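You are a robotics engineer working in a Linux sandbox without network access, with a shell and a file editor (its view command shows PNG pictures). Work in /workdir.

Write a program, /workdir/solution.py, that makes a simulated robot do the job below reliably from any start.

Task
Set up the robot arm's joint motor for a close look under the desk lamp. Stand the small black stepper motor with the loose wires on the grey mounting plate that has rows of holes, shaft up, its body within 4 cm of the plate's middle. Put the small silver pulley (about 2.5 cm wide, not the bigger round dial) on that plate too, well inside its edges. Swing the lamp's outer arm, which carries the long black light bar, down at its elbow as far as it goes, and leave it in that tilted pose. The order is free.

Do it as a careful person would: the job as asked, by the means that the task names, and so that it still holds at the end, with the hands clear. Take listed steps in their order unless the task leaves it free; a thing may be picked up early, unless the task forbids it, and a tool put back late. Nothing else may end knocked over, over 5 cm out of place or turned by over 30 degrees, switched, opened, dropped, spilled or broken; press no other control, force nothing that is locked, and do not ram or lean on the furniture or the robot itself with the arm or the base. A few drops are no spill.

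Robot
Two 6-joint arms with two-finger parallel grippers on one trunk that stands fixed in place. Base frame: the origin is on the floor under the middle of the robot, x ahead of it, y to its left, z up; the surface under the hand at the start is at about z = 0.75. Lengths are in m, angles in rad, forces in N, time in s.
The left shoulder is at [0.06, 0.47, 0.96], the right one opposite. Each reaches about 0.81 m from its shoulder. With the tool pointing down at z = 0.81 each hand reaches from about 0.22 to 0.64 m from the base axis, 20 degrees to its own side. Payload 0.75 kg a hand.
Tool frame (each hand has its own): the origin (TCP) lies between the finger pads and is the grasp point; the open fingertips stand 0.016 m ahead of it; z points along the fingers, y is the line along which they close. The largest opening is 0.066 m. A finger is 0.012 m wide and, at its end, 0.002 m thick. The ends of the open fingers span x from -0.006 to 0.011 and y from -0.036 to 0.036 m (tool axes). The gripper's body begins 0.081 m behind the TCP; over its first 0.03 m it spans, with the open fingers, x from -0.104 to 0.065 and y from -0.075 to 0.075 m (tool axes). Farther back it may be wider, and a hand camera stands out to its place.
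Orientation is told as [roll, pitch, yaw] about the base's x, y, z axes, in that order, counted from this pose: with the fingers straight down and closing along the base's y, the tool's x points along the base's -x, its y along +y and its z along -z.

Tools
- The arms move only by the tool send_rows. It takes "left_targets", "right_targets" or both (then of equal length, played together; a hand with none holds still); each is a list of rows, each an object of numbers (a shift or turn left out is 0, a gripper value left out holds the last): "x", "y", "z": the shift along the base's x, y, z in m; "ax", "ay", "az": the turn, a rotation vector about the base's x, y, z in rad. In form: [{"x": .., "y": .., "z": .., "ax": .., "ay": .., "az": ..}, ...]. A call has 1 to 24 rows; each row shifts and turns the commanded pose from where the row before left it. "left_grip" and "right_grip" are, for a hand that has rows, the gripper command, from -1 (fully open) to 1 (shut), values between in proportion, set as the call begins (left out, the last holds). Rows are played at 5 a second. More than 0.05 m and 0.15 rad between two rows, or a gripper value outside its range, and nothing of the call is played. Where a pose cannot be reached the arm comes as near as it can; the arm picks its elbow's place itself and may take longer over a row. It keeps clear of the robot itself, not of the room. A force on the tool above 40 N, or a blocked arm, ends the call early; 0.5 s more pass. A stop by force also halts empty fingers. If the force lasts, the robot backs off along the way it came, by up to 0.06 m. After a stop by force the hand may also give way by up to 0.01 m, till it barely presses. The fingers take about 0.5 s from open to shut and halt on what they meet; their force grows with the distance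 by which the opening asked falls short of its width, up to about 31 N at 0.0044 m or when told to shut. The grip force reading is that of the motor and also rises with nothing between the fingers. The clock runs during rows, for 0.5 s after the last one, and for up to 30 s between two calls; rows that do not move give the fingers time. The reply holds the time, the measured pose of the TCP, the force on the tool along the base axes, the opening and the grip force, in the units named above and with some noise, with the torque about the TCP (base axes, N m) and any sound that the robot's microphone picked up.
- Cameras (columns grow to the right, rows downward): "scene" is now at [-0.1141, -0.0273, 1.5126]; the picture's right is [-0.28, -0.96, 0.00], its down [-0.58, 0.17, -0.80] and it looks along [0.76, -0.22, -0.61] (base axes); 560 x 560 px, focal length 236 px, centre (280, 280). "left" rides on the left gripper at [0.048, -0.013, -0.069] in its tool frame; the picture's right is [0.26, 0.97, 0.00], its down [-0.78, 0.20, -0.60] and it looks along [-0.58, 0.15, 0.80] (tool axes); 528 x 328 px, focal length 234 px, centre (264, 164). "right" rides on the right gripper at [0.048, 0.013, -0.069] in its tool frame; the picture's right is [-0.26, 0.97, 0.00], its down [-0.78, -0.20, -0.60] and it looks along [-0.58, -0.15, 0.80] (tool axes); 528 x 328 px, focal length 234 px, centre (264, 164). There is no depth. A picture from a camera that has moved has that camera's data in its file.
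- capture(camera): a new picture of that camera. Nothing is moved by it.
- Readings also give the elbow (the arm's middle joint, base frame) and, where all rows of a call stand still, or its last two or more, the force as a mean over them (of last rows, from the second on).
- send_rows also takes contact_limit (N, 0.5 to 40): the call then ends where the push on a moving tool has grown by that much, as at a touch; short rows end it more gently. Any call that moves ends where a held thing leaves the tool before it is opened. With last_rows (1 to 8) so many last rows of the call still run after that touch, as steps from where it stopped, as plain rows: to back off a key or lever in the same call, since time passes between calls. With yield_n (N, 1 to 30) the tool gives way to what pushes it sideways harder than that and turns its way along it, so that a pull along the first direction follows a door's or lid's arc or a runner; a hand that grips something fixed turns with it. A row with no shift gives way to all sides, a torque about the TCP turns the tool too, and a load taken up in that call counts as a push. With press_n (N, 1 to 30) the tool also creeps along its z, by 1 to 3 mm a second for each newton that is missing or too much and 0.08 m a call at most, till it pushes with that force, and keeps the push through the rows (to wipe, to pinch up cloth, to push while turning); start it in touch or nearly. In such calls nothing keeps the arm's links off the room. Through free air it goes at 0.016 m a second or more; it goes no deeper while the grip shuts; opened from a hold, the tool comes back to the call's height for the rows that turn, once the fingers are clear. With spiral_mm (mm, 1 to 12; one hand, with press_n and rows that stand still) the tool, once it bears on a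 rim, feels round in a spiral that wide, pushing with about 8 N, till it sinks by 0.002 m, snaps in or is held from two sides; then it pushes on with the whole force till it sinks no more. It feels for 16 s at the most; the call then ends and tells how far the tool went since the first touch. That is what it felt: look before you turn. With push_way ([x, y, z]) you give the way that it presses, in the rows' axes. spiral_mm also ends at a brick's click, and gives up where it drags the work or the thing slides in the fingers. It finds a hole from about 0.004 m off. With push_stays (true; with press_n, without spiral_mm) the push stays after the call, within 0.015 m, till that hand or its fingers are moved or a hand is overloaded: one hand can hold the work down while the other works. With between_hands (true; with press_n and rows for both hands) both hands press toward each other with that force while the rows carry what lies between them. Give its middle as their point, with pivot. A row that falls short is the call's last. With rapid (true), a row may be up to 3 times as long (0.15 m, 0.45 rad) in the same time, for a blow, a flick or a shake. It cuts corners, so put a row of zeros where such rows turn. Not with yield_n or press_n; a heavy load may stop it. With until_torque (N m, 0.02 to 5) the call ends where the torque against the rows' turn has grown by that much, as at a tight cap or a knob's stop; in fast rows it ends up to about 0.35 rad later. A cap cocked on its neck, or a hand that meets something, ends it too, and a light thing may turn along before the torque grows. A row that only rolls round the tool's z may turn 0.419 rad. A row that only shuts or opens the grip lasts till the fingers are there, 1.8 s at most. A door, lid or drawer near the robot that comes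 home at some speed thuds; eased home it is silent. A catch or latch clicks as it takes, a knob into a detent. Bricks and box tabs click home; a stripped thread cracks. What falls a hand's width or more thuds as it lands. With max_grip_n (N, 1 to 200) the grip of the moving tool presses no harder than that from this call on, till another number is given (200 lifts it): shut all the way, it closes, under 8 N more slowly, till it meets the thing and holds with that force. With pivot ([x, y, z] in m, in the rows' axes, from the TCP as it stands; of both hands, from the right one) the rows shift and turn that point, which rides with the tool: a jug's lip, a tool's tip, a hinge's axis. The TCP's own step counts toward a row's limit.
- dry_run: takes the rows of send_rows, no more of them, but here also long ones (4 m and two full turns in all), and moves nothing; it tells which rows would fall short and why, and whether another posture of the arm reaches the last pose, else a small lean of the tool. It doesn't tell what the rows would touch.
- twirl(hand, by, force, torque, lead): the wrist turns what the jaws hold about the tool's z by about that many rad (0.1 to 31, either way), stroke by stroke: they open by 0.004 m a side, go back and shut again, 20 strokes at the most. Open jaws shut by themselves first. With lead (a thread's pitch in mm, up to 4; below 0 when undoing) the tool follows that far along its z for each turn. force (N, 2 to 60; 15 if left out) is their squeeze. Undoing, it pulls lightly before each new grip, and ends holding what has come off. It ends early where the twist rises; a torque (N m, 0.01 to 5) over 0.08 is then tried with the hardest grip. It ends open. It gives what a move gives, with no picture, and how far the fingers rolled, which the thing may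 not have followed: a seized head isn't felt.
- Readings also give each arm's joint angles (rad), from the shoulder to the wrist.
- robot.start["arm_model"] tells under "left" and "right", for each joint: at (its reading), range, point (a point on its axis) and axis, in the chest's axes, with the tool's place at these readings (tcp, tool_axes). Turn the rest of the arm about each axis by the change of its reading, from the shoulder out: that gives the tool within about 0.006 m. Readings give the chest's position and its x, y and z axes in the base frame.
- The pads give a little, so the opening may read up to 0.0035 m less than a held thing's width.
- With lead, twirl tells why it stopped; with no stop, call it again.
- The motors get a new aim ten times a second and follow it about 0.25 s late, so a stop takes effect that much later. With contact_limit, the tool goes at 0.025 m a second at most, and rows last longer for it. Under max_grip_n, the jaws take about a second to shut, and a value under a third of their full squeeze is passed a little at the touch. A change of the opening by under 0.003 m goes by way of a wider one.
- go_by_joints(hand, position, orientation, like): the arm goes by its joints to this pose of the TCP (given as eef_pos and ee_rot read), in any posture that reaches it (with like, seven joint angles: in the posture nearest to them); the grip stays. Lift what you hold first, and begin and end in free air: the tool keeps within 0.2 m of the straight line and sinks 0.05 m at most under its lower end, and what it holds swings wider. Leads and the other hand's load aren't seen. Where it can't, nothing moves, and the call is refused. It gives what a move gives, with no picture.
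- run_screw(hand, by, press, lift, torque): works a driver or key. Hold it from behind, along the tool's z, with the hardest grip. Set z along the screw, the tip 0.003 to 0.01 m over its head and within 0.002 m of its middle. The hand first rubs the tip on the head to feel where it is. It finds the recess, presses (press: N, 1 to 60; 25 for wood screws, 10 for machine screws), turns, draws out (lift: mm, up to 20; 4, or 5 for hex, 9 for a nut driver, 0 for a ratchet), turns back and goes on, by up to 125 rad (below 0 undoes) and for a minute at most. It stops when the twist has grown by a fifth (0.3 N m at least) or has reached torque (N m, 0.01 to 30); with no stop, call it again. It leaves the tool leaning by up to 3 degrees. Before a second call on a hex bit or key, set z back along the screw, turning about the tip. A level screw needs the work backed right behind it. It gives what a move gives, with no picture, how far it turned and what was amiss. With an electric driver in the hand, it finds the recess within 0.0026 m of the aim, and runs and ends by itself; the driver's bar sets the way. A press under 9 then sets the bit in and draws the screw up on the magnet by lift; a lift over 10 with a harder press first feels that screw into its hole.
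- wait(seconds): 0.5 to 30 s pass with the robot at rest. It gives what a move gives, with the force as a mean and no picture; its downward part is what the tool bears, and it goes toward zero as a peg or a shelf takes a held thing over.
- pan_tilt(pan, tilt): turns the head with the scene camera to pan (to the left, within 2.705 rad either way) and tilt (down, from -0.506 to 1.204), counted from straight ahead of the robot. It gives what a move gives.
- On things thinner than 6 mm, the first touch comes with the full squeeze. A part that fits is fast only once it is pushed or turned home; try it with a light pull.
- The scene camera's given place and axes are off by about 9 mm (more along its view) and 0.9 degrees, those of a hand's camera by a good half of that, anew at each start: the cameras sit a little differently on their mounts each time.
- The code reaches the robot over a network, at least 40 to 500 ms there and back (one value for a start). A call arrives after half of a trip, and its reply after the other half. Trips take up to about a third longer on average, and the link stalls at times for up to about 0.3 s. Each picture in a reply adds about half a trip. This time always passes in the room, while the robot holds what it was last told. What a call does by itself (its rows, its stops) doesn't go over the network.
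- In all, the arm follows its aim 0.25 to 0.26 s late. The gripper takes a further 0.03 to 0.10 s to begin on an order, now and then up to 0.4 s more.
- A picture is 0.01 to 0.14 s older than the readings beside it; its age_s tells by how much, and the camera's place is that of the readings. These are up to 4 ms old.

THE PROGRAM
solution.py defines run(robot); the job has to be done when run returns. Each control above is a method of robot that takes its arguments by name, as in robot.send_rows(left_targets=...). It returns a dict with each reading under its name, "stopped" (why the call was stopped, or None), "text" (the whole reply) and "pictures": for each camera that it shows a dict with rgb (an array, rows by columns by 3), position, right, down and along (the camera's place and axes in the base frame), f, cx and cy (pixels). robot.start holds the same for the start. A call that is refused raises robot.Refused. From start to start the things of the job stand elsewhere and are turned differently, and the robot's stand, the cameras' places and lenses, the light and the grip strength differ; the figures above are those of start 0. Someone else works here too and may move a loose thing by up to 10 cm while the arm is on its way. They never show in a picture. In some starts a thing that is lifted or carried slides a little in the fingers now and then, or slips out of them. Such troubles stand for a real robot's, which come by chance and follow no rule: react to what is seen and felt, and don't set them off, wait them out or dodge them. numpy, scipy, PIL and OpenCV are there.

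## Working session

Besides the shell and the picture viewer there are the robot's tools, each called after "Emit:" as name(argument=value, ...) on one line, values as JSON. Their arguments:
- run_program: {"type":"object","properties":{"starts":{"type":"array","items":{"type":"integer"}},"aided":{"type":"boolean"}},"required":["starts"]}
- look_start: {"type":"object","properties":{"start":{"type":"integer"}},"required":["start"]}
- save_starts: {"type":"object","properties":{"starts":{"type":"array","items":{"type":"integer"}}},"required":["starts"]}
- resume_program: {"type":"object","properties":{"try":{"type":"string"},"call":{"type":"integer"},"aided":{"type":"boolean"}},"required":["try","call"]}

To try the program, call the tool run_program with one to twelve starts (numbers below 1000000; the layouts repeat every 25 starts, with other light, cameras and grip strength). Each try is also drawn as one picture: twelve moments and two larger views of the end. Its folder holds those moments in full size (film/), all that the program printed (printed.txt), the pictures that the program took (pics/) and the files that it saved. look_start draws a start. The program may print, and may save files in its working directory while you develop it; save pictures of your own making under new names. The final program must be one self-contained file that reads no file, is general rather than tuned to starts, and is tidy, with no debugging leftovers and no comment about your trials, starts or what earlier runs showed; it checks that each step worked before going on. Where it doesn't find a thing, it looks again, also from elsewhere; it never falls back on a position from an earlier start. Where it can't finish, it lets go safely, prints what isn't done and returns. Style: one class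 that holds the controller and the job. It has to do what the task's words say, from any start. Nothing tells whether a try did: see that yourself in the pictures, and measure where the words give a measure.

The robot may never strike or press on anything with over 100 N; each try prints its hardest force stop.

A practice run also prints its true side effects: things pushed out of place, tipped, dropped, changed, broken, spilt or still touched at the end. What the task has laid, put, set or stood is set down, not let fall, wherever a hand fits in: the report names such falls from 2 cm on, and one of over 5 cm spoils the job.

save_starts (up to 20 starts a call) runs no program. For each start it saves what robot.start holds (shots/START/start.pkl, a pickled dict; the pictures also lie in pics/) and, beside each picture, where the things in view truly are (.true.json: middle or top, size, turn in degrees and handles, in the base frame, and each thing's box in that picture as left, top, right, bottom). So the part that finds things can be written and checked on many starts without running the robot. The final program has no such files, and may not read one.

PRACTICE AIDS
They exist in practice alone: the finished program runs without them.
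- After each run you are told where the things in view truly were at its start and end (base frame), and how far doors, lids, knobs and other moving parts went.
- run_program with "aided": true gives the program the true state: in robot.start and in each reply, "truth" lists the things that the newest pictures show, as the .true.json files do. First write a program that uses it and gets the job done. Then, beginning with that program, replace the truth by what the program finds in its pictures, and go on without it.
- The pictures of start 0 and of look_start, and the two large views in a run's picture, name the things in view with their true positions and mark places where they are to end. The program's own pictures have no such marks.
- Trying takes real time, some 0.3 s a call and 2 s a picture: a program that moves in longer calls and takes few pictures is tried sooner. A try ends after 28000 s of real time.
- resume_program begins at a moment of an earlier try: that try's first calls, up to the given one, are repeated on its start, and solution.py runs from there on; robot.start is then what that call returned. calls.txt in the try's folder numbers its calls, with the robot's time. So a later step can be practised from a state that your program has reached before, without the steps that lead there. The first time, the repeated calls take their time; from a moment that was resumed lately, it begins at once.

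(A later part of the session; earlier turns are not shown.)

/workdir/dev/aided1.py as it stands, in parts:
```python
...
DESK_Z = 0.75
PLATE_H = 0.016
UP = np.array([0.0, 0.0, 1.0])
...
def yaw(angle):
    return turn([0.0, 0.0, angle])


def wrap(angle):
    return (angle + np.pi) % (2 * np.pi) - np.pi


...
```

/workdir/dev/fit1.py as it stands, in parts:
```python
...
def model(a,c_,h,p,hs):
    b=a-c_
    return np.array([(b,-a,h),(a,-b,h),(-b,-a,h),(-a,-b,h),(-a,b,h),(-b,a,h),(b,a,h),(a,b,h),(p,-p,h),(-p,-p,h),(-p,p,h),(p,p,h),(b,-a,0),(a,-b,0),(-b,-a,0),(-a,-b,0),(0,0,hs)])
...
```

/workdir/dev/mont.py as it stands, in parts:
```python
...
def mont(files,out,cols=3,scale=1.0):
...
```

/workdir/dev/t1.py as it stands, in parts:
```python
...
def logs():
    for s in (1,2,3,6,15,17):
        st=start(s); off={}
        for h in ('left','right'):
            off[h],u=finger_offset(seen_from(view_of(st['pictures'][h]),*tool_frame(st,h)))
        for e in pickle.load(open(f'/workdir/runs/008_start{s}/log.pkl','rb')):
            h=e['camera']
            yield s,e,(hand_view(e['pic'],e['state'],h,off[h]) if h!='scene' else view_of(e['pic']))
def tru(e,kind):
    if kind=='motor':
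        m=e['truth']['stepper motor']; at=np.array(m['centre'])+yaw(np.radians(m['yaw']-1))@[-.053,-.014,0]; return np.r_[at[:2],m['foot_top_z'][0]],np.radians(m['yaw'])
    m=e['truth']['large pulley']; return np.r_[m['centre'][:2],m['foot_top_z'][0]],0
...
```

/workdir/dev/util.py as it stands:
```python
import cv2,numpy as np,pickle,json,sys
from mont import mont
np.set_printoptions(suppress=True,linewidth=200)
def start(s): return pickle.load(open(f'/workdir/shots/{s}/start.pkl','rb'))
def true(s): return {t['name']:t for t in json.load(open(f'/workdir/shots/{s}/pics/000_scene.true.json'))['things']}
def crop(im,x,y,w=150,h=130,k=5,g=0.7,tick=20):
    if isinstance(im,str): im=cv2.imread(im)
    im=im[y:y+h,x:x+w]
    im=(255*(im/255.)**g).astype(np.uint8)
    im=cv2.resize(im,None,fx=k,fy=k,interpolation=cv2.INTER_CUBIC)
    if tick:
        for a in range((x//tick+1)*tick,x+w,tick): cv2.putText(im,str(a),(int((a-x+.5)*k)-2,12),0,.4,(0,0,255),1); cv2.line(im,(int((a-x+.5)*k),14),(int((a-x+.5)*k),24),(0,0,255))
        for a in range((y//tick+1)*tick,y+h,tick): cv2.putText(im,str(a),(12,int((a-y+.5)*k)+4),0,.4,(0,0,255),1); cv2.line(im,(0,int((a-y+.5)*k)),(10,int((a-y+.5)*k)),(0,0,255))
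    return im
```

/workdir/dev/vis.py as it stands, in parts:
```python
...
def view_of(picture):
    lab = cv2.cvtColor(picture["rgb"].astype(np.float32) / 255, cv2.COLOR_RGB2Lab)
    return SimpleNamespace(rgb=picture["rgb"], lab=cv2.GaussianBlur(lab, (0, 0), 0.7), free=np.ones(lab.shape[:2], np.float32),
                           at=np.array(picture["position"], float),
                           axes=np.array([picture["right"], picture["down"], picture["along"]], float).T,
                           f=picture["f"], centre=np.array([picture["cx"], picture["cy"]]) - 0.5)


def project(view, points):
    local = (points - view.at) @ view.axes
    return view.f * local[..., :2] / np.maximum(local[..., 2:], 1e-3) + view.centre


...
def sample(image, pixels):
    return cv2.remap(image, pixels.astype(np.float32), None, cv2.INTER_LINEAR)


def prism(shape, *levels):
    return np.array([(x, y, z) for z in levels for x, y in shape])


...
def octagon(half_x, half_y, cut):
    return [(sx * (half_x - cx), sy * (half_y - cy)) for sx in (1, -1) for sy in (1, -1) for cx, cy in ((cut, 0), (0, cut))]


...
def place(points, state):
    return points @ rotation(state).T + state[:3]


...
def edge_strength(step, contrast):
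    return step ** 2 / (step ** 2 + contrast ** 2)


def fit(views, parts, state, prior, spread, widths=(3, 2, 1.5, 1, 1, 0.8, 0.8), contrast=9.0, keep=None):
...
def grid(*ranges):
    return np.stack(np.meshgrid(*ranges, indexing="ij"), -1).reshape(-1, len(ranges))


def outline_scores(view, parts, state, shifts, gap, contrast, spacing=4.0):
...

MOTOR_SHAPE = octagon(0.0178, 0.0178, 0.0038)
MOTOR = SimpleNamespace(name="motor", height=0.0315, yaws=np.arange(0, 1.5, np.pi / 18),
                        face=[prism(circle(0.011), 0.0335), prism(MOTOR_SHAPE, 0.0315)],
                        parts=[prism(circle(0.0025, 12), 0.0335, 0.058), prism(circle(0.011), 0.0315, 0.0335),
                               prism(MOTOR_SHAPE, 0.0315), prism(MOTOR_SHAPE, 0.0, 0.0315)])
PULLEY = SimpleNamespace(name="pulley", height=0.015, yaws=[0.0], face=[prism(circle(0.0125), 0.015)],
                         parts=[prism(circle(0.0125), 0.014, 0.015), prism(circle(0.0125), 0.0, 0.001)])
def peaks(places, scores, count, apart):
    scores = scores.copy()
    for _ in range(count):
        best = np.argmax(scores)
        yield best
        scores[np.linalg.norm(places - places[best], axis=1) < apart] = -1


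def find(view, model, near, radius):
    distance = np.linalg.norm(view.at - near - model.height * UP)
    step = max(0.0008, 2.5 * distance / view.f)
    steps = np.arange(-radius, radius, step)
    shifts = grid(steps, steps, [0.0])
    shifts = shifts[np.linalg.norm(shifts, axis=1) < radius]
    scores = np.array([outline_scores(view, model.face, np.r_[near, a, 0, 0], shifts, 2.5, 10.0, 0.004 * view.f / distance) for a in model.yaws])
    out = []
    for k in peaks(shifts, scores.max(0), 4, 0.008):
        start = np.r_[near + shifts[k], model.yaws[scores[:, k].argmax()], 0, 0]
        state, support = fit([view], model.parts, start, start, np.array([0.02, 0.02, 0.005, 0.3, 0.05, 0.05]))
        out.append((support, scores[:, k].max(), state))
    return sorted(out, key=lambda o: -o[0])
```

View /workdir/v/a.png

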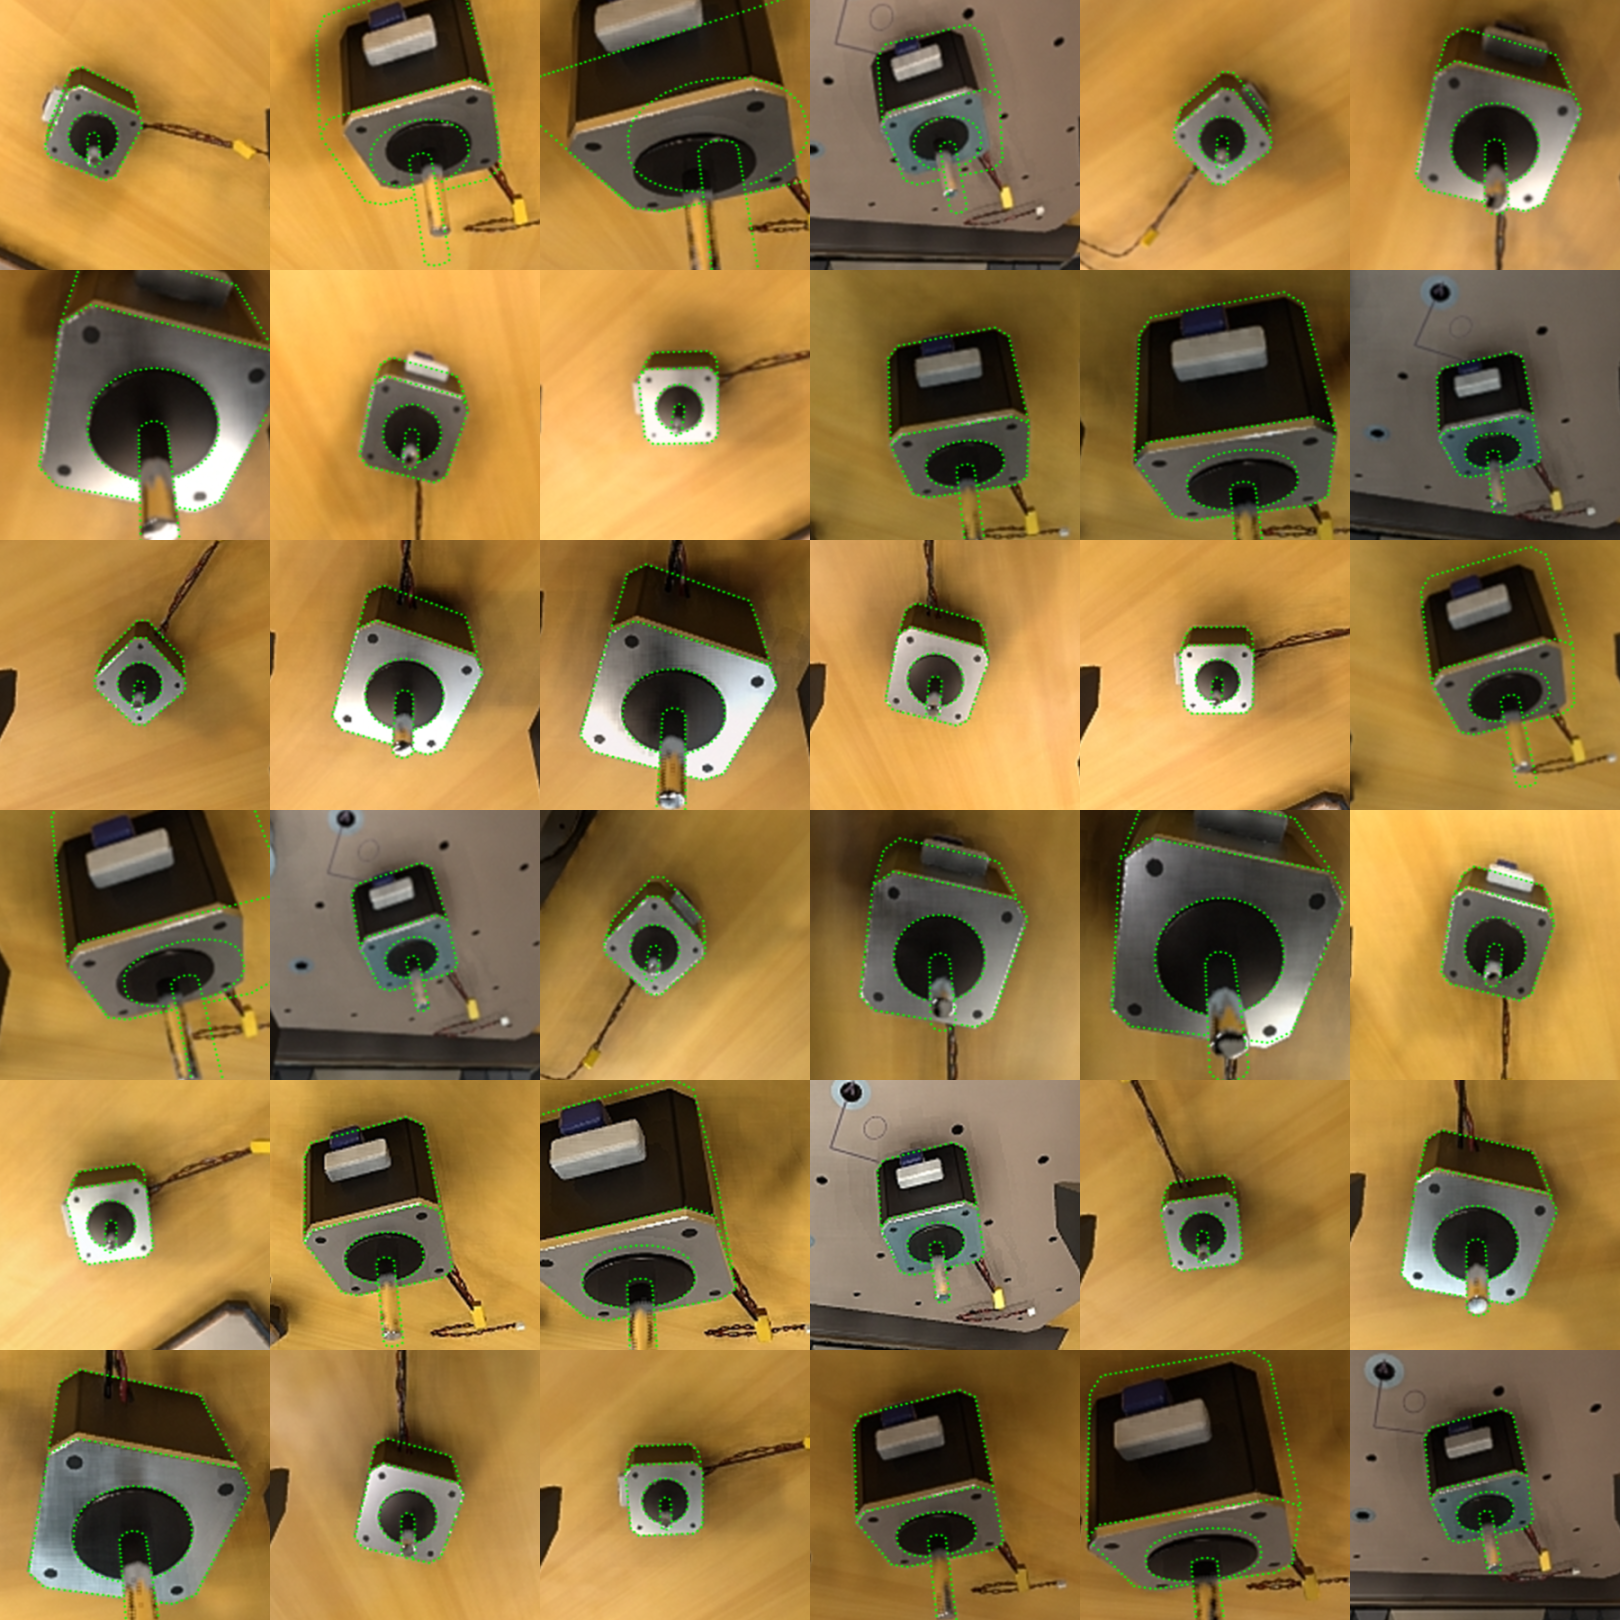

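```bash
cd /workdir/dev; python - <<'E'
s=open('vis.py').read()
i=s.index('def find(view')
s=s[:i]+'''def shrunk(view, scale):
    def resize(image):
        return cv2.resize(image, None, fx=scale, fy=scale, interpolation=cv2.INTER_AREA)
    return SimpleNamespace(**{**vars(view), "lab": cv2.GaussianBlur(resize(view.lab), (0, 0), 0.7 * (1 - scale) + 0.01), "free": resize(view.free),
                              "f": view.f * scale, "centre": (view.centre + 0.5) * scale - 0.5})


def find(view, model, near, radius):
    distance = np.linalg.norm(view.at - near - model.height * UP)
    coarse = shrunk(view, min(1.0, distance / view.f / 0.0008))
    step = 2.5 * distance / coarse.f
    steps = np.arange(-radius, radius, step)
    shifts = grid(steps, steps, [0.0])
    shifts = shifts[np.linalg.norm(shifts, axis=1) < radius]
    scores = np.array([outline_scores(coarse, model.face, np.r_[near, a, 0, 0], shifts, 2.5, 10.0) for a in model.yaws])
    spread, out = np.array([0.03, 0.03, 0.01, 0.3, 0.05, 0.05]), []
    for k in peaks(shifts, scores.max(0), 4, 0.006):
        start = np.r_[near + shifts[k], model.yaws[scores[:, k].argmax()], 0, 0]
        for depth in (0.96, 1.06):
            first = np.r_[view.at + depth * (start[:3] + model.height * UP - view.at) - model.height * UP, start[3:]]
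            state, support = fit([coarse], model.parts, first, start, spread, (3, 2.5, 2, 1.5, 1.2, 1, 1))
            out.append((support, scores[:, k].max(), state, start))
    out.sort(key=lambda o: -o[0])
    out[0] = (*out[0][:2], fit([view], model.parts, out[0][2], out[0][3], spread, (1.5, 1.2, 1))[0])
    return [o[:3] for o in out]
'''
s=s.replace('octagon(0.0178, 0.0178, 0.0038)','octagon(0.0176, 0.0176, 0.0036)')
open('vis.py','w').write(s)
E
export OMP_NUM_THREADS=1 OPENBLAS_NUM_THREADS=1; time python t1.py motor view 0.035 0.0 placed 2>&1 | sed 's/np.float64//g' | awk '/ r e/ || NR%4==0'; python t1.py pulley view 0.035 0.0 placed lifted 2>&1 | sed 's/np.float64//g'
```

```text
1 motor view     r e [ 10.5 -18.5  -8.7] yaw 1.0 [-2.7 -1.4] sup [((0.7), 0.72), ((0.35), 0.44)] 1.9
1 motor 0.035    r e [ -6.   -2.2 -11.2] yaw 3.3 [-2.8  1.4] sup [((0.7), 0.61), ((0.4), 0.61)] 0.4
1 motor 0.0      r e [ -7.1 -12.7  -2.9] yaw 0.9 [-2.9  0.8] sup [((0.38), 0.5), ((0.27), 0.46)] 0.3
1 motor placed   r e [  1.6  -3.4 -16. ] yaw 2.1 [-1.4 -1.2] sup [((0.62), 0.35), ((0.35), 0.43)] 0.3
2 motor placed   l e [-0.   8.1 -6.3] yaw -0.3 [0.5 0.2] sup [((0.65), 0.76), ((0.37), 0.36)] 0.4
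2 motor 0.035    r e [1.3 7.5 0. ] yaw -3.4 [2.6 0.8] sup [((0.71), 0.49), ((0.42), 0.49)] 0.5
2 motor 0.0      r e [-0.2  6.5  0.4] yaw -3.6 [3. 1.] sup [((0.76), 0.52), ((0.32), 0.48)] 0.3
2 motor placed   r e [ 6.1  5.1 -0.2] yaw -2.3 [2.6 0.7] sup [((0.57), 0.62), ((0.26), 0.35)] 0.3
3 motor placed   l e [-2.8  4.2 -6.6] yaw -3.8 [ 1.  -0.1] sup [((0.81), 0.86), ((0.35), 0.45)] 0.5
3 motor 0.035    r e [ -0.6   4.  -10.6] yaw 0.9 [-3.1 -1.3] sup [((0.67), 0.69), ((0.31), 0.41)] 0.4
3 motor 0.0      r e [-1.5  4.2 -9.3] yaw 0.7 [-2.8 -1.3] sup [((0.76), 0.44), ((0.43), 0.66)] 0.4
3 motor placed   r e [  2.7   1.9 -12.3] yaw 0.7 [-1.4 -2.3] sup [((0.57), 0.61), ((0.23), 0.33)] 0.4
6 motor placed   l e [-5.6 -2.3 -6.1] yaw -0.5 [-2.4  2. ] sup [((0.7), 0.82), ((0.33), 0.41)] 0.6
6 motor 0.035    r e [ 6.1 -4.2 -3.9] yaw -0.6 [-0.1  1. ] sup [((0.71), 0.87), ((0.39), 0.45)] 0.4
6 motor 0.0      r e [ 7.7 -4.7 -3.3] yaw -2.5 [-0.   0.9] sup [((0.77), 0.86), ((0.41), 0.59)] 0.5
6 motor placed   r e [ 4.5 -3.  -5.6] yaw -0.1 [ 1.6 -0.4] sup [((0.66), 0.72), ((0.36), 0.38)] 0.4
15 motor placed   l e [-1.7 -6.9 -1.2] yaw 1.5 [-2.6  1.2] sup [((0.8), 0.87), ((0.31), 0.4)] 0.4
15 motor 0.035    r e [ 5.3 -0.6 -4. ] yaw -0.1 [-0.1  1.1] sup [((0.7), 0.45), ((0.32), 0.51)] 0.4
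15 motor 0.0      r e [ 5.  -0.9 -2.5] yaw 1.8 [0.4 1.4] sup [((0.78), 0.55), ((0.51), 0.79)] 0.5
15 motor placed   r e [ 3.2 -0.4 -6.5] yaw 0.0 [0.4 1.2] sup [((0.58), 0.67), ((0.27), 0.37)] 0.5
17 motor placed   l e [  0.9  -1.2 -11.1] yaw -2.5 [-0.1 -1.1] sup [((0.71), 0.79), ((0.25), 0.38)] 0.4
17 motor 0.035    r e [  2.5  -6.1 -10. ] yaw 2.3 [-3.1 -0.5] sup [((0.66), 0.62), ((0.37), 0.4)] 0.3
17 motor 0.0      r e [ 3.3 -4.9 -8.4] yaw 0.9 [-3.2 -0.3] sup [((0.74), 0.56), ((0.43), 0.56)] 0.4
17 motor placed   r e [ -0.5  -1.4 -12.5] yaw 2.1 [-1.3 -0.8] sup [((0.66), 0.58), ((0.29), 0.35)] 0.4
1 pulley view    r e [  8.2 -18.8  -1.7] yaw -2.9 [-0.3 -0.5] sup [((0.81), 0.88), ((0.19), 0.31)] 0.3
1 pulley 0.035   r e [ 4.9 -7.3 -6.9] yaw 1.9 [-1.7 -0.1] sup [((0.85), 0.37), ((0.54), 0.54)] 0.1
1 pulley 0.0     r e [ 4.6 -5.5 -5.8] yaw 4.1 [-2.5  0.3] sup [((0.85), 0.82), ((0.36), 0.37)] 0.1
1 pulley lifted  r e [ 5.8 -6.4 -6.7] yaw -0.0 [0.1 0. ] sup [((0.84), 0.42), ((0.23), 0.27)] 0.1
1 pulley placed  r e [  1.3  -5.  -11.4] yaw 0.3 [-0.7  0.5] sup [((0.59), 0.13), ((0.21), 0.28)] 0.1
2 pulley view    r e [ 2.6  7.6 -0.8] yaw -0.7 [ 0.9 -0.3] sup [((0.8), 0.36), ((0.16), 0.33)] 0.2
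2 pulley 0.035   r e [ 3.5  4.8 -0.7] yaw -0.9 [ 1.9 -1.1] sup [((0.81), 0.32), ((0.31), 0.48)] 0.1
2 pulley 0.0     r e [ 2.8  3.5 -0.4] yaw 2.5 [ 1.9 -0.9] sup [((0.84), 0.36), ((0.41), 0.31)] 0.2
2 pulley lifted  r e [ 3.4  4.9 -1.6] yaw 1.9 [ 1.1 -0.8] sup [((0.88), 0.38), ((0.38), 0.38)] 0.1
2 pulley placed  r e [3.1 3.  1.5] yaw 0.6 [1.4 0.3] sup [((0.56), 0.25), ((0.21), 0.36)] 0.1
3 pulley view    r e [  4.8 -13.8  -4. ] yaw -2.2 [-1.1 -0.5] sup [((0.81), 0.47), ((0.39), 0.39)] 0.2
3 pulley 0.035   r e [ 5.3  4.4 -4.7] yaw -0.9 [-0.5  0. ] sup [((0.91), 0.23), ((0.2), 0.23)] 0.1
3 pulley view    r e [  4.9 -14.4  -2.5] yaw 5.3 [-1.  -1.4] sup [((0.79), 0.37)] 0.2
3 pulley 0.035   r e [ 0.2  6.7 -6.1] yaw 1.6 [-1.  -0.2] sup [((0.82), 0.91), ((0.47), 0.31)] 0.1
3 pulley 0.0     r e [-0.7  7.6 -5.5] yaw 3.6 [-1.5  0.1] sup [((0.85), 0.29), ((0.37), 0.33)] 0.2
3 pulley lifted  r e [ 3.3  5.8 -6.5] yaw -0.5 [-1.  -0.2] sup [((0.93), 0.7), ((0.42), 0.47)] 0.1
3 pulley placed  r e [ 2.1 -2.  -7.1] yaw -1.2 [-1.2 -0.2] sup [((0.51), 0.63), ((0.27), 0.26)] 0.1
6 pulley view    r e [-6.8 -1.7 -1.7] yaw 0.2 [0.5 0.7] sup [((0.82), 0.79), ((0.33), 0.39)] 0.2
6 pulley 0.035   r e [ 4.5 -4.1 -2.7] yaw 1.5 [0.1 0.4] sup [((0.82), 0.31), ((0.32), 0.47)] 0.1
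6 pulley 0.0     r e [ 4.8 -4.  -3. ] yaw 1.7 [ 0.2 -0. ] sup [((0.82), 0.32), ((0.35), 0.47)] 0.1
6 pulley lifted  r e [ 2.9 -3.7 -3.5] yaw -0.0 [ 0.6 -0.2] sup [((0.83), 0.23), ((0.47), 0.52)] 0.1
6 pulley placed  r e [-13.6 -11.8   7.7] yaw 0.0 [0. 0.] sup [(0.0, 0.0), (0.0, 0.0)] 0.1
15 pulley view    r e [-1.   2.6 -4.2] yaw 1.3 [0.5 0.4] sup [((0.87), 0.48), ((0.41), 0.36)] 0.2
15 pulley 0.035   r e [ 3.3 -1.6 -4.5] yaw 2.5 [0.5 0.1] sup [((0.86), 0.47), ((0.36), 0.54)] 0.1
15 pulley 0.0     r e [ 3.5 -2.3 -3.5] yaw 2.5 [0.7 0.5] sup [((0.87), 0.35), ((0.35), 0.44)] 0.1
15 pulley lifted  r e [ 3.9 -2.2 -4.5] yaw 0.9 [-0.3  0.5] sup [((0.89), 0.68), ((0.32), 0.46)] 0.2
15 pulley placed  r e [ 1.4 -0.5 -4.4] yaw 0.8 [0.8 0.8] sup [((0.57), 0.73), ((0.22), 0.31)] 0.2
17 pulley view    r e [ -1.2 -13.3  -5.2] yaw 0.7 [-0.1  0.2] sup [((0.82), 0.88), ((0.5), 0.44)] 0.2
17 pulley 0.035   r e [-0.7 -1.  -6.8] yaw -2.8 [-1.1  1.4] sup [((0.86), 0.86), ((0.5), 0.41)] 0.1
17 pulley 0.0     r e [ 0.3  0.1 -5.5] yaw 0.9 [-1.3  1.8] sup [((0.87), 0.89), ((0.48), 0.54)] 0.1
17 pulley lifted  r e [ 1.3 -1.6 -6.6] yaw -0.9 [-2.   1.7] sup [((0.9), 0.62), ((0.4), 0.61)] 0.1
17 pulley placed  r e [-1.1 -2.7 -9.1] yaw -0.3 [-0.7  1. ] sup [((0.68), 0.65), ((0.45), 0.32)] 0.2
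real	0m43.480s
user	0m45.063s
sys	0m2.054s
```

View /workdir/v/a.png

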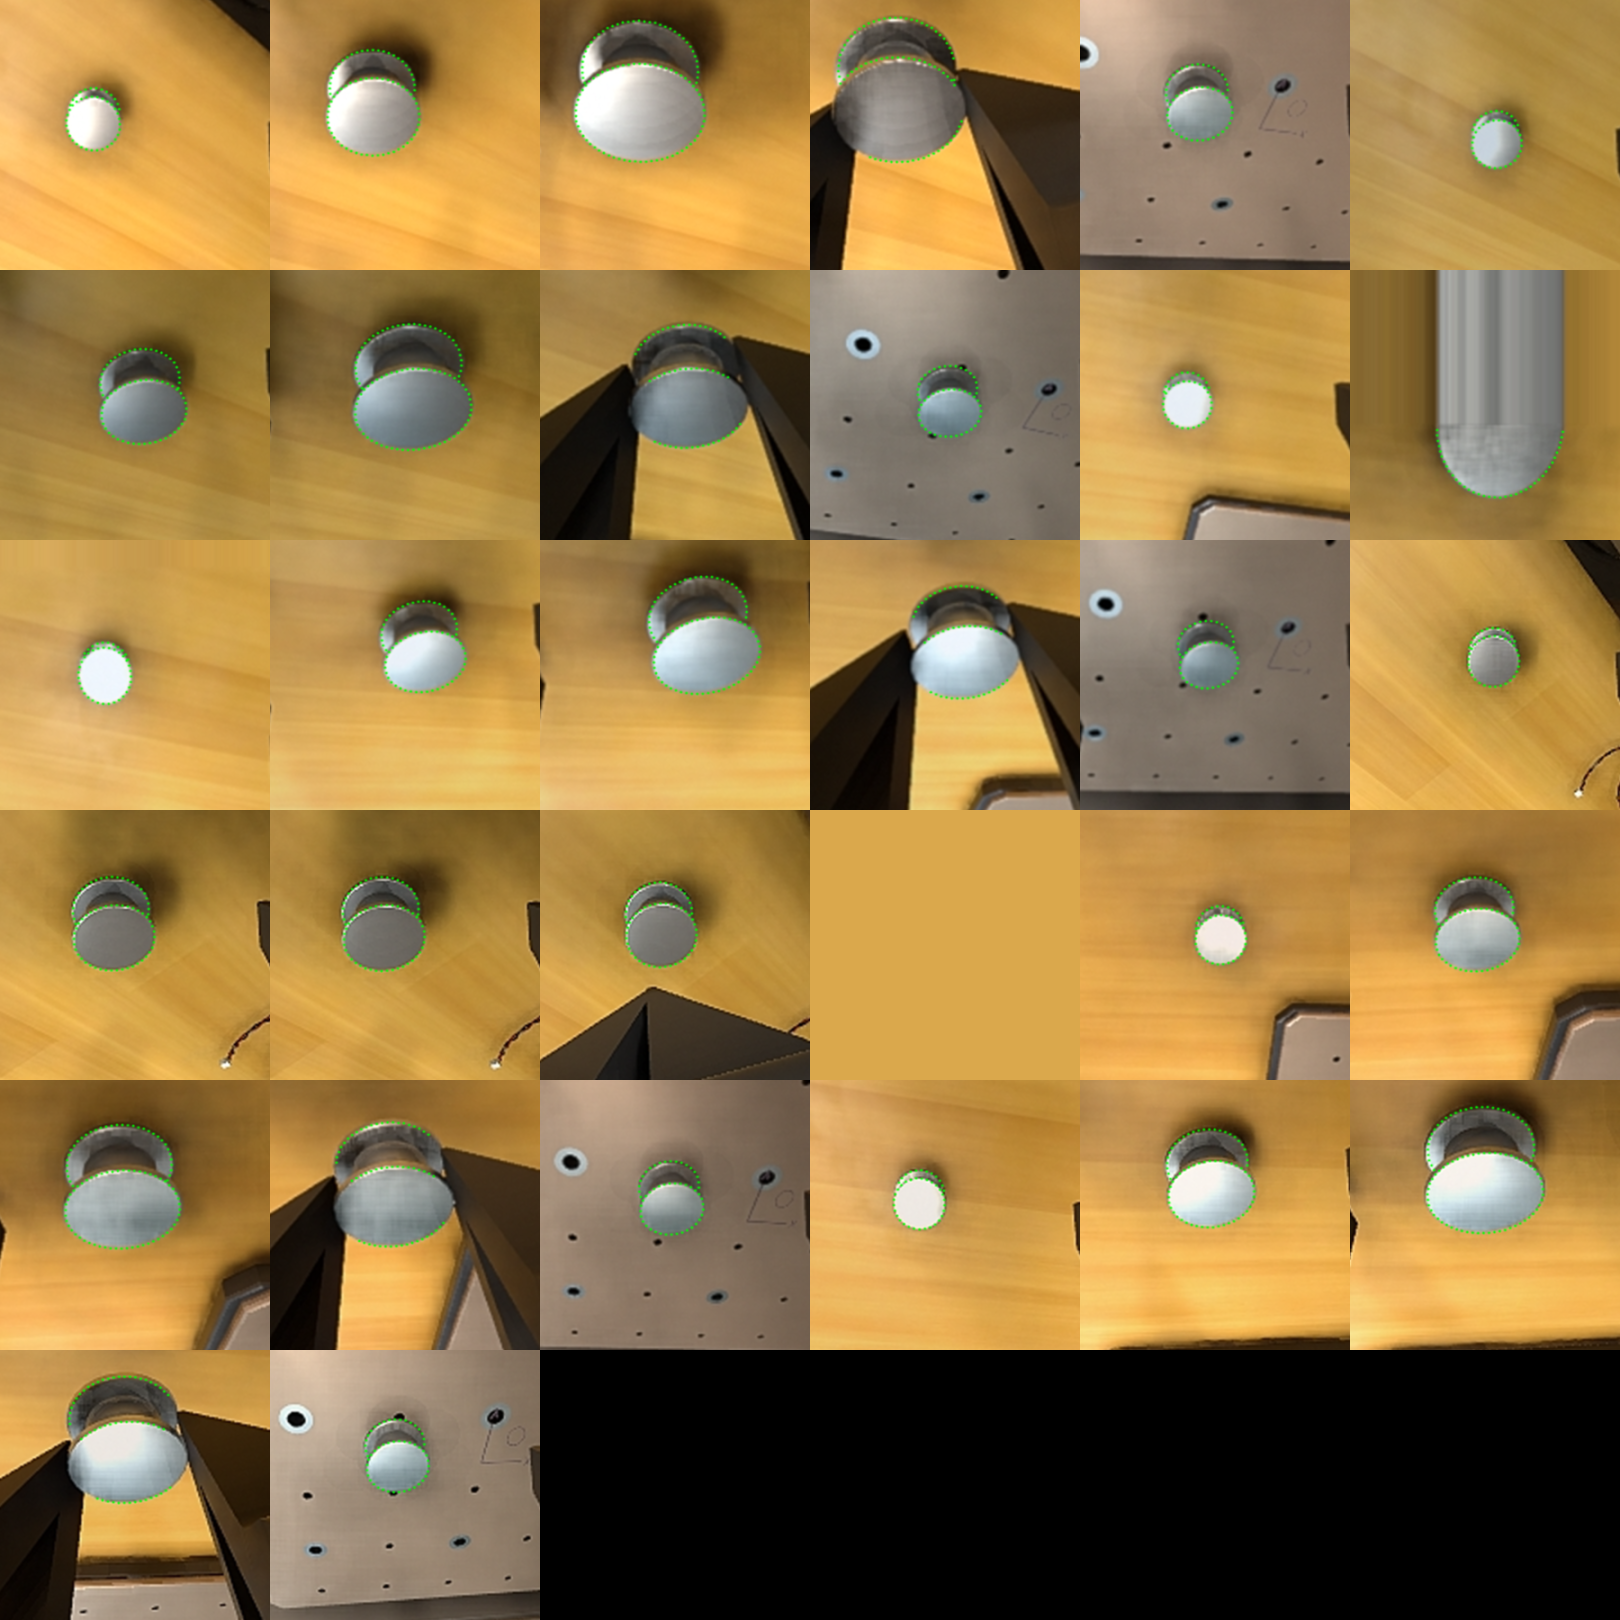

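```bash
cd /workdir/dev; cat > t2.py <<'E'
from t1 import *
ims=[]
for s in range(0,25,3):
    v=view_of(start(s)['pictures']['scene'])
    xs=np.arange(.95,.15,-.002); ys=np.arange(.55,-.75,-.002)
    P=grid(xs,ys,[.766]).reshape(len(xs),len(ys),3)
    ims.append(sample(v.rgb,project(v,P))[...,::-1])
mont(ims,'../v/a.png',3,.85)
ims=[]
for s,e,v in logs():
    if e['tag'] in('motor view','motor 0.08'):
        at,y=tru(e,'motor'); st=find(v,MOTOR,at,.03)[0][2]; st[3]=y+wrap(4*(st[3]-y))/4
        xs=np.arange(-.06,.14,.001); ys=np.arange(.06,-.06,-.001)
        P=grid(xs,ys,[.018]).reshape(len(xs),len(ys),3).transpose(1,0,2)
        ims.append(sample(v.rgb,project(v,place(P,st)))[...,::-1])
mont(ims,'../v/b.png',5,1.6)
E
python t2.py
```

```text
(no output)
```

View /workdir/v/a.png

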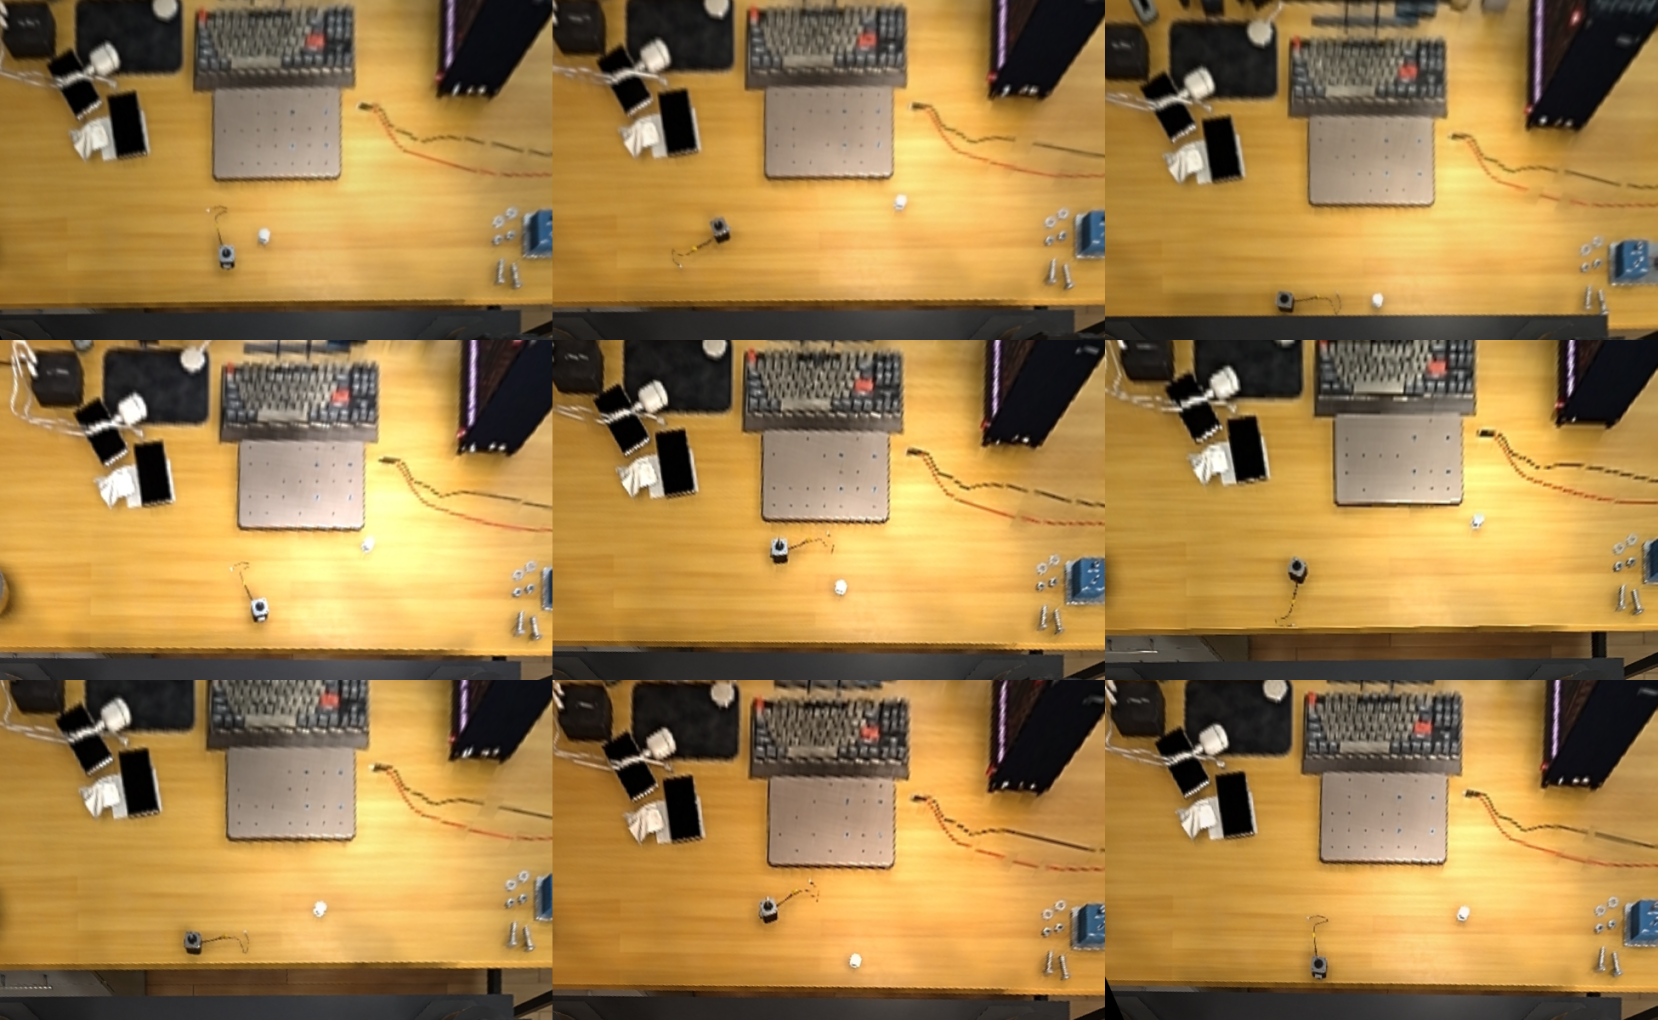

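View /workdir/v/b.png

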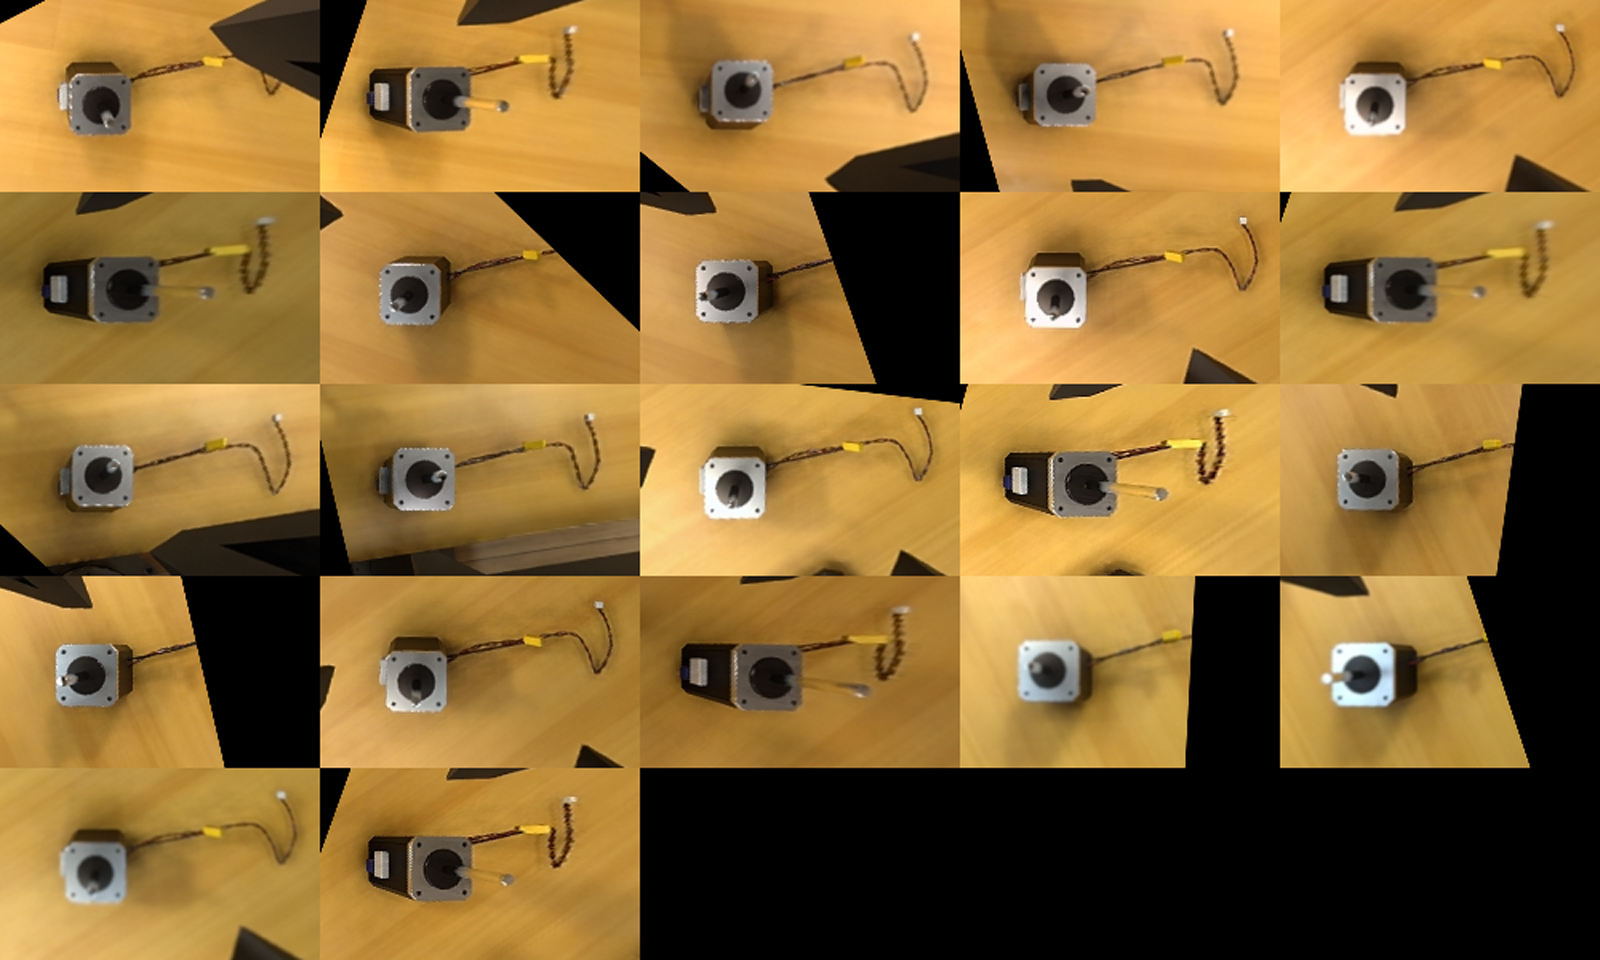

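```bash
cd /workdir/dev; cat >> vis.py <<'E'


PLATE_SIZE = np.array([0.207, 0.303])
PLATE_PARTS = [prism(octagon(*PLATE_SIZE / 2, 0.008), 0.0), prism(octagon(*PLATE_SIZE / 2, 0.008), 0.0, -PLATE_H)]


def from_above(view, cell=0.003):
    xs, ys = np.arange(0.12, 0.9, cell), np.arange(-0.7, 0.7, cell)
    places = grid(xs, ys, [DESK_Z + PLATE_H]).reshape(len(xs), len(ys), 3)
    return places, sample(view.lab, project(view, places))


def find_plate(view):
    places, lab = from_above(view)
    wood = np.median(lab[lab[..., 2] > 25], axis=0)
    grey = cv2.GaussianBlur(lab, (0, 0), 1.0)
    grey = (np.linalg.norm(grey[..., 1:], axis=2) < 0.55 * np.linalg.norm(wood[1:])) & (grey[..., 0] > 0.58 * wood[0])
    count, labels = cv2.connectedComponents(cv2.morphologyEx(grey.astype(np.uint8), cv2.MORPH_OPEN, np.ones((11, 11))))
    best = None
    for label in range(1, count):
        middle, size, angle = cv2.minAreaRect(places[labels == label][:, :2].astype(np.float32))
        if np.abs(np.sort(size) - PLATE_SIZE).max() < 0.04:
            start = np.r_[middle, DESK_Z + PLATE_H, wrap(2 * np.radians(angle + 90 * (size[0] > size[1]))) / 2, 0, 0]
            state, support = fit([view], PLATE_PARTS, start, start, np.array([0.05, 0.05, 0.004, 0.1, 0.01, 0.01]))
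            if best is None or support > best[1]:
                best = state, support
    return best


def blobs(view, model):
    places, lab = from_above(view)
    around = cv2.medianBlur(np.clip(2 * lab + [0, 100, 60], 0, 255).astype(np.uint8), 35) / 2.0 - [0, 50, 30]
    odd = edge_strength(np.linalg.norm(lab - around, axis=2), 14.0)
    dark = lab[..., 0] < 0.7 * around[..., 0]
    def mean(image, low, high):
        r = np.linalg.norm(grid(*[np.arange(-20, 21) * 0.003] * 2), axis=1).reshape(41, 41)
        ring = (r >= low) & (r < high)
        return cv2.filter2D(image, -1, ring / ring.sum())
    if model is MOTOR:
        scores = 0.5 * mean(odd, 0, 0.018) + 0.5 * mean(odd * dark, 0, 0.018) - mean(odd, 0.035, 0.05)
    else:
        scores = mean(odd * ~dark, 0, 0.011) - mean(odd, 0.022, 0.035) - mean(odd * dark, 0, 0.015)
    places, scores = places.reshape(-1, 3), scores.ravel()
    return [(places[k], scores[k]) for k in peaks(places, scores, 4, 0.04)]


def wire_scores(view, state):
    along, across = np.arange(0.03, 0.061, 0.002), np.arange(-0.011, 0.0111, 0.001)
    points = grid(along, across, [0.016]).reshape(len(along), len(across), 3)
    points[..., 1] += 0.003 + 0.24 * points[..., 0]
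    out = []
    for quarter in range(4):
        pixels = project(view, place(points @ yaw(quarter * np.pi / 2).T, state))
        light = sample(view.lab, pixels)[..., 0] * np.where(sample(view.free, pixels) > 0.99, 1.0, np.nan)
        sides = np.minimum(light[:, :-10], light[:, 10:])
        out.append(np.nan_to_num(1 - light[:, 5:-5] / np.maximum(sides, 10)).clip(0, 0.3).mean(0).max())
    return np.array(out)
E
cat > t3.py <<'E'
from t1 import *
def bl(v,M,at,bias):
    b=blobs(v,M); k=np.argmin([np.linalg.norm((p-at)[:2]) for p,_ in b]); e=(b[k][0]-at)[:2]
    return f"{M.name[0]} rank{k} e{((e-bias)*1000).round(0)} {[round(float(x),2) for _,x in b[:3]]}"
E=[]
for s in range(25):
    v=view_of(start(s)['pictures']['scene']); T=true(s); r=find_plate(v); e=r[0][:3]-T['mounting plate']['top']; E.append(e)
    d=dict(truth=T)
    print(s,(e*1000).round(0),np.degrees(r[0][3]).round(1),round(r[1],2),bl(v,MOTOR,tru(d,'motor')[0],e[:2]),bl(v,PULLEY,tru(d,'pulley')[0],e[:2]))
print(np.mean(E,0),np.std(E,0))
for s,e,v in logs():
    if e['camera']=='scene' and e['tag']!='survey':
        r=find_plate(v); b=r[0][:3]-e['truth']['mounting plate']['top'] if r else np.zeros(3)
        print(s,e['tag'],(b*1000).round(0),bl(v,MOTOR,tru(e,'motor')[0],b[:2]),bl(v,PULLEY,tru(e,'pulley')[0],b[:2]))
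    if e['tag'] in('motor view','motor placed'):
        at,y=tru(e,'motor'); st=find(v,MOTOR,at,.03)[0][2]; st[3]=y+wrap(4*(st[3]-y))/4
        print('    ',e['tag'],wire_scores(v,st).round(2))
E
export OMP_NUM_THREADS=1 OPENBLAS_NUM_THREADS=1; time python t3.py
```

```text
Traceback (most recent call last):
  File "/workdir/dev/t3.py", line 7, in <module>
    v=view_of(start(s)['pictures']['scene']); T=true(s); r=find_plate(v); e=r[0][:3]-T['mounting plate']['top']; E.append(e)
                                                                            ~^^^
TypeError: 'NoneType' object is not subscriptable

real	0m0.706s
user	0m0.583s
sys	0m0.100s
```

```bash
cd /workdir/dev; cat > t4.py <<'E'
from t1 import *
for s in range(0,25,2):
    v=view_of(start(s)['pictures']['scene']); T=true(s); P=np.array(T['mounting plate']['top'])
    places,lab=from_above(v); wood=np.median(lab[lab[...,2]>25],axis=0)
    f=lambda d: sample(v.lab,project(v,P+np.array(d))[None,None])[0,0].round()
    print(s,wood.round(),f([0.01,0.1,0]),f([-.07,-.11,0]),f([.07,.0,0]),f([.125,0,0]),f([-.15,0,0]))
E
python t4.py
```

```text
0 [60.  8. 45.] [53.  3. 10.] [74.  4. 11.] [54.  3. 10.] [26.  2.  7.] [79.  6. 51.]
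2 [65.  7. 48.] [58.  2. 11.] [80.  3. 13.] [58.  2. 11.] [26.  2.  7.] [86.  5. 54.]
4 [66.  7. 47.] [58.  2.  9.] [84.  2. 10.] [58.  2.  9.] [52.  2.  7.] [86. -0. 49.]
6 [62.  9. 48.] [56.  3. 14.] [79.  5. 17.] [62.  3. 14.] [25.  2.  8.] [83.  4. 52.]
8 [67.  8. 49.] [59.  3. 12.] [82.  4. 14.] [61.  2. 11.] [28.  2.  7.] [87.  4. 52.]
10 [63.  6. 48.] [57.  1. 10.] [78.  3. 11.] [59.  1. 10.] [23.  1.  5.] [84.  4. 53.]
12 [66. 11. 51.] [58.  5. 13.] [77.  6. 14.] [60.  4. 13.] [23.  3.  7.] [81. 11. 55.]
14 [62.  9. 47.] [56.  3. 11.] [76.  4. 13.] [57.  3. 11.] [22.  3.  6.] [81.  6. 52.]
16 [68.  6. 49.] [62.  2. 11.] [84.  2. 12.] [64.  1. 10.] [34.  1.  7.] [89.  0. 52.]
18 [66.  9. 49.] [54.  3. 10.] [79.  5. 13.] [62.  4. 11.] [42.  2.  7.] [82.  9. 54.]
20 [63.  8. 47.] [57.  3. 10.] [78.  4. 11.] [59.  3. 10.] [30.  3.  7.] [83.  1. 50.]
22 [61.  6. 46.] [54.  1. 10.] [72.  2. 11.] [56.  1.  9.] [27.  1.  6.] [81.  5. 52.]
24 [65. 11. 49.] [56.  5. 12.] [81.  6. 14.] [59.  5. 12.] [22.  3.  6.] [85.  4. 51.]
```

```bash
cd /workdir/dev; sed -i 's/0.58 \* wood\[0\]/0.72 * wood[0]/' vis.py; export OMP_NUM_THREADS=1 OPENBLAS_NUM_THREADS=1; time python t3.py
```

```text
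0 [13. -3.  1.] 0.6 0.83 m rank2 e[-7. -0.] [0.73, 0.66, 0.6] p rank0 e[-7. -0.] [0.82, 0.74, 0.71]
1 [10.  5. -2.] -0.4 0.85 m rank2 e[-10.   2.] [0.7, 0.69, 0.61] p rank0 e[-8.  6.] [0.83, 0.77, 0.75]Traceback (most recent call last):
  File "/workdir/dev/t3.py", line 7, in <module>
    v=view_of(start(s)['pictures']['scene']); T=true(s); r=find_plate(v); e=r[0][:3]-T['mounting plate']['top']; E.append(e)
                                                                            ~^^^
TypeError: 'NoneType' object is not subscriptable

real	0m1.285s
user	0m1.137s
sys	0m0.156s
```

```bash
cd /workdir/dev; cat > t4.py <<'E'
from t1 import *
ims=[]
for s in range(0,4):
    v=view_of(start(s)['pictures']['scene']); T=true(s); P=np.array(T['mounting plate']['top'])
    places,lab=from_above(v); wood=np.median(lab[lab[...,2]>25],axis=0)
    grey = cv2.GaussianBlur(lab, (0, 0), 1.0)
    grey = (np.linalg.norm(grey[..., 1:], axis=2) < 0.55 * np.linalg.norm(wood[1:])) & (grey[..., 0] > 0.72 * wood[0])
    im=sample(v.rgb,project(v,places))[...,::-1].copy()
    for M,c in((MOTOR,(0,0,255)),(PULLEY,(0,255,0))):
        for i,(p,sc) in enumerate(blobs(v,M)): cv2.putText(im,str(i),(int((p[1]+.7)/.003)+4,int((p[0]-.12)/.003)),0,.4,c,1)
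    ims+=[im,np.dstack([grey.astype(np.uint8)*255]*3)]
mont(ims,'../v/a.png',2,1.3)
E
python t4.py
```

```text
(no output)
```

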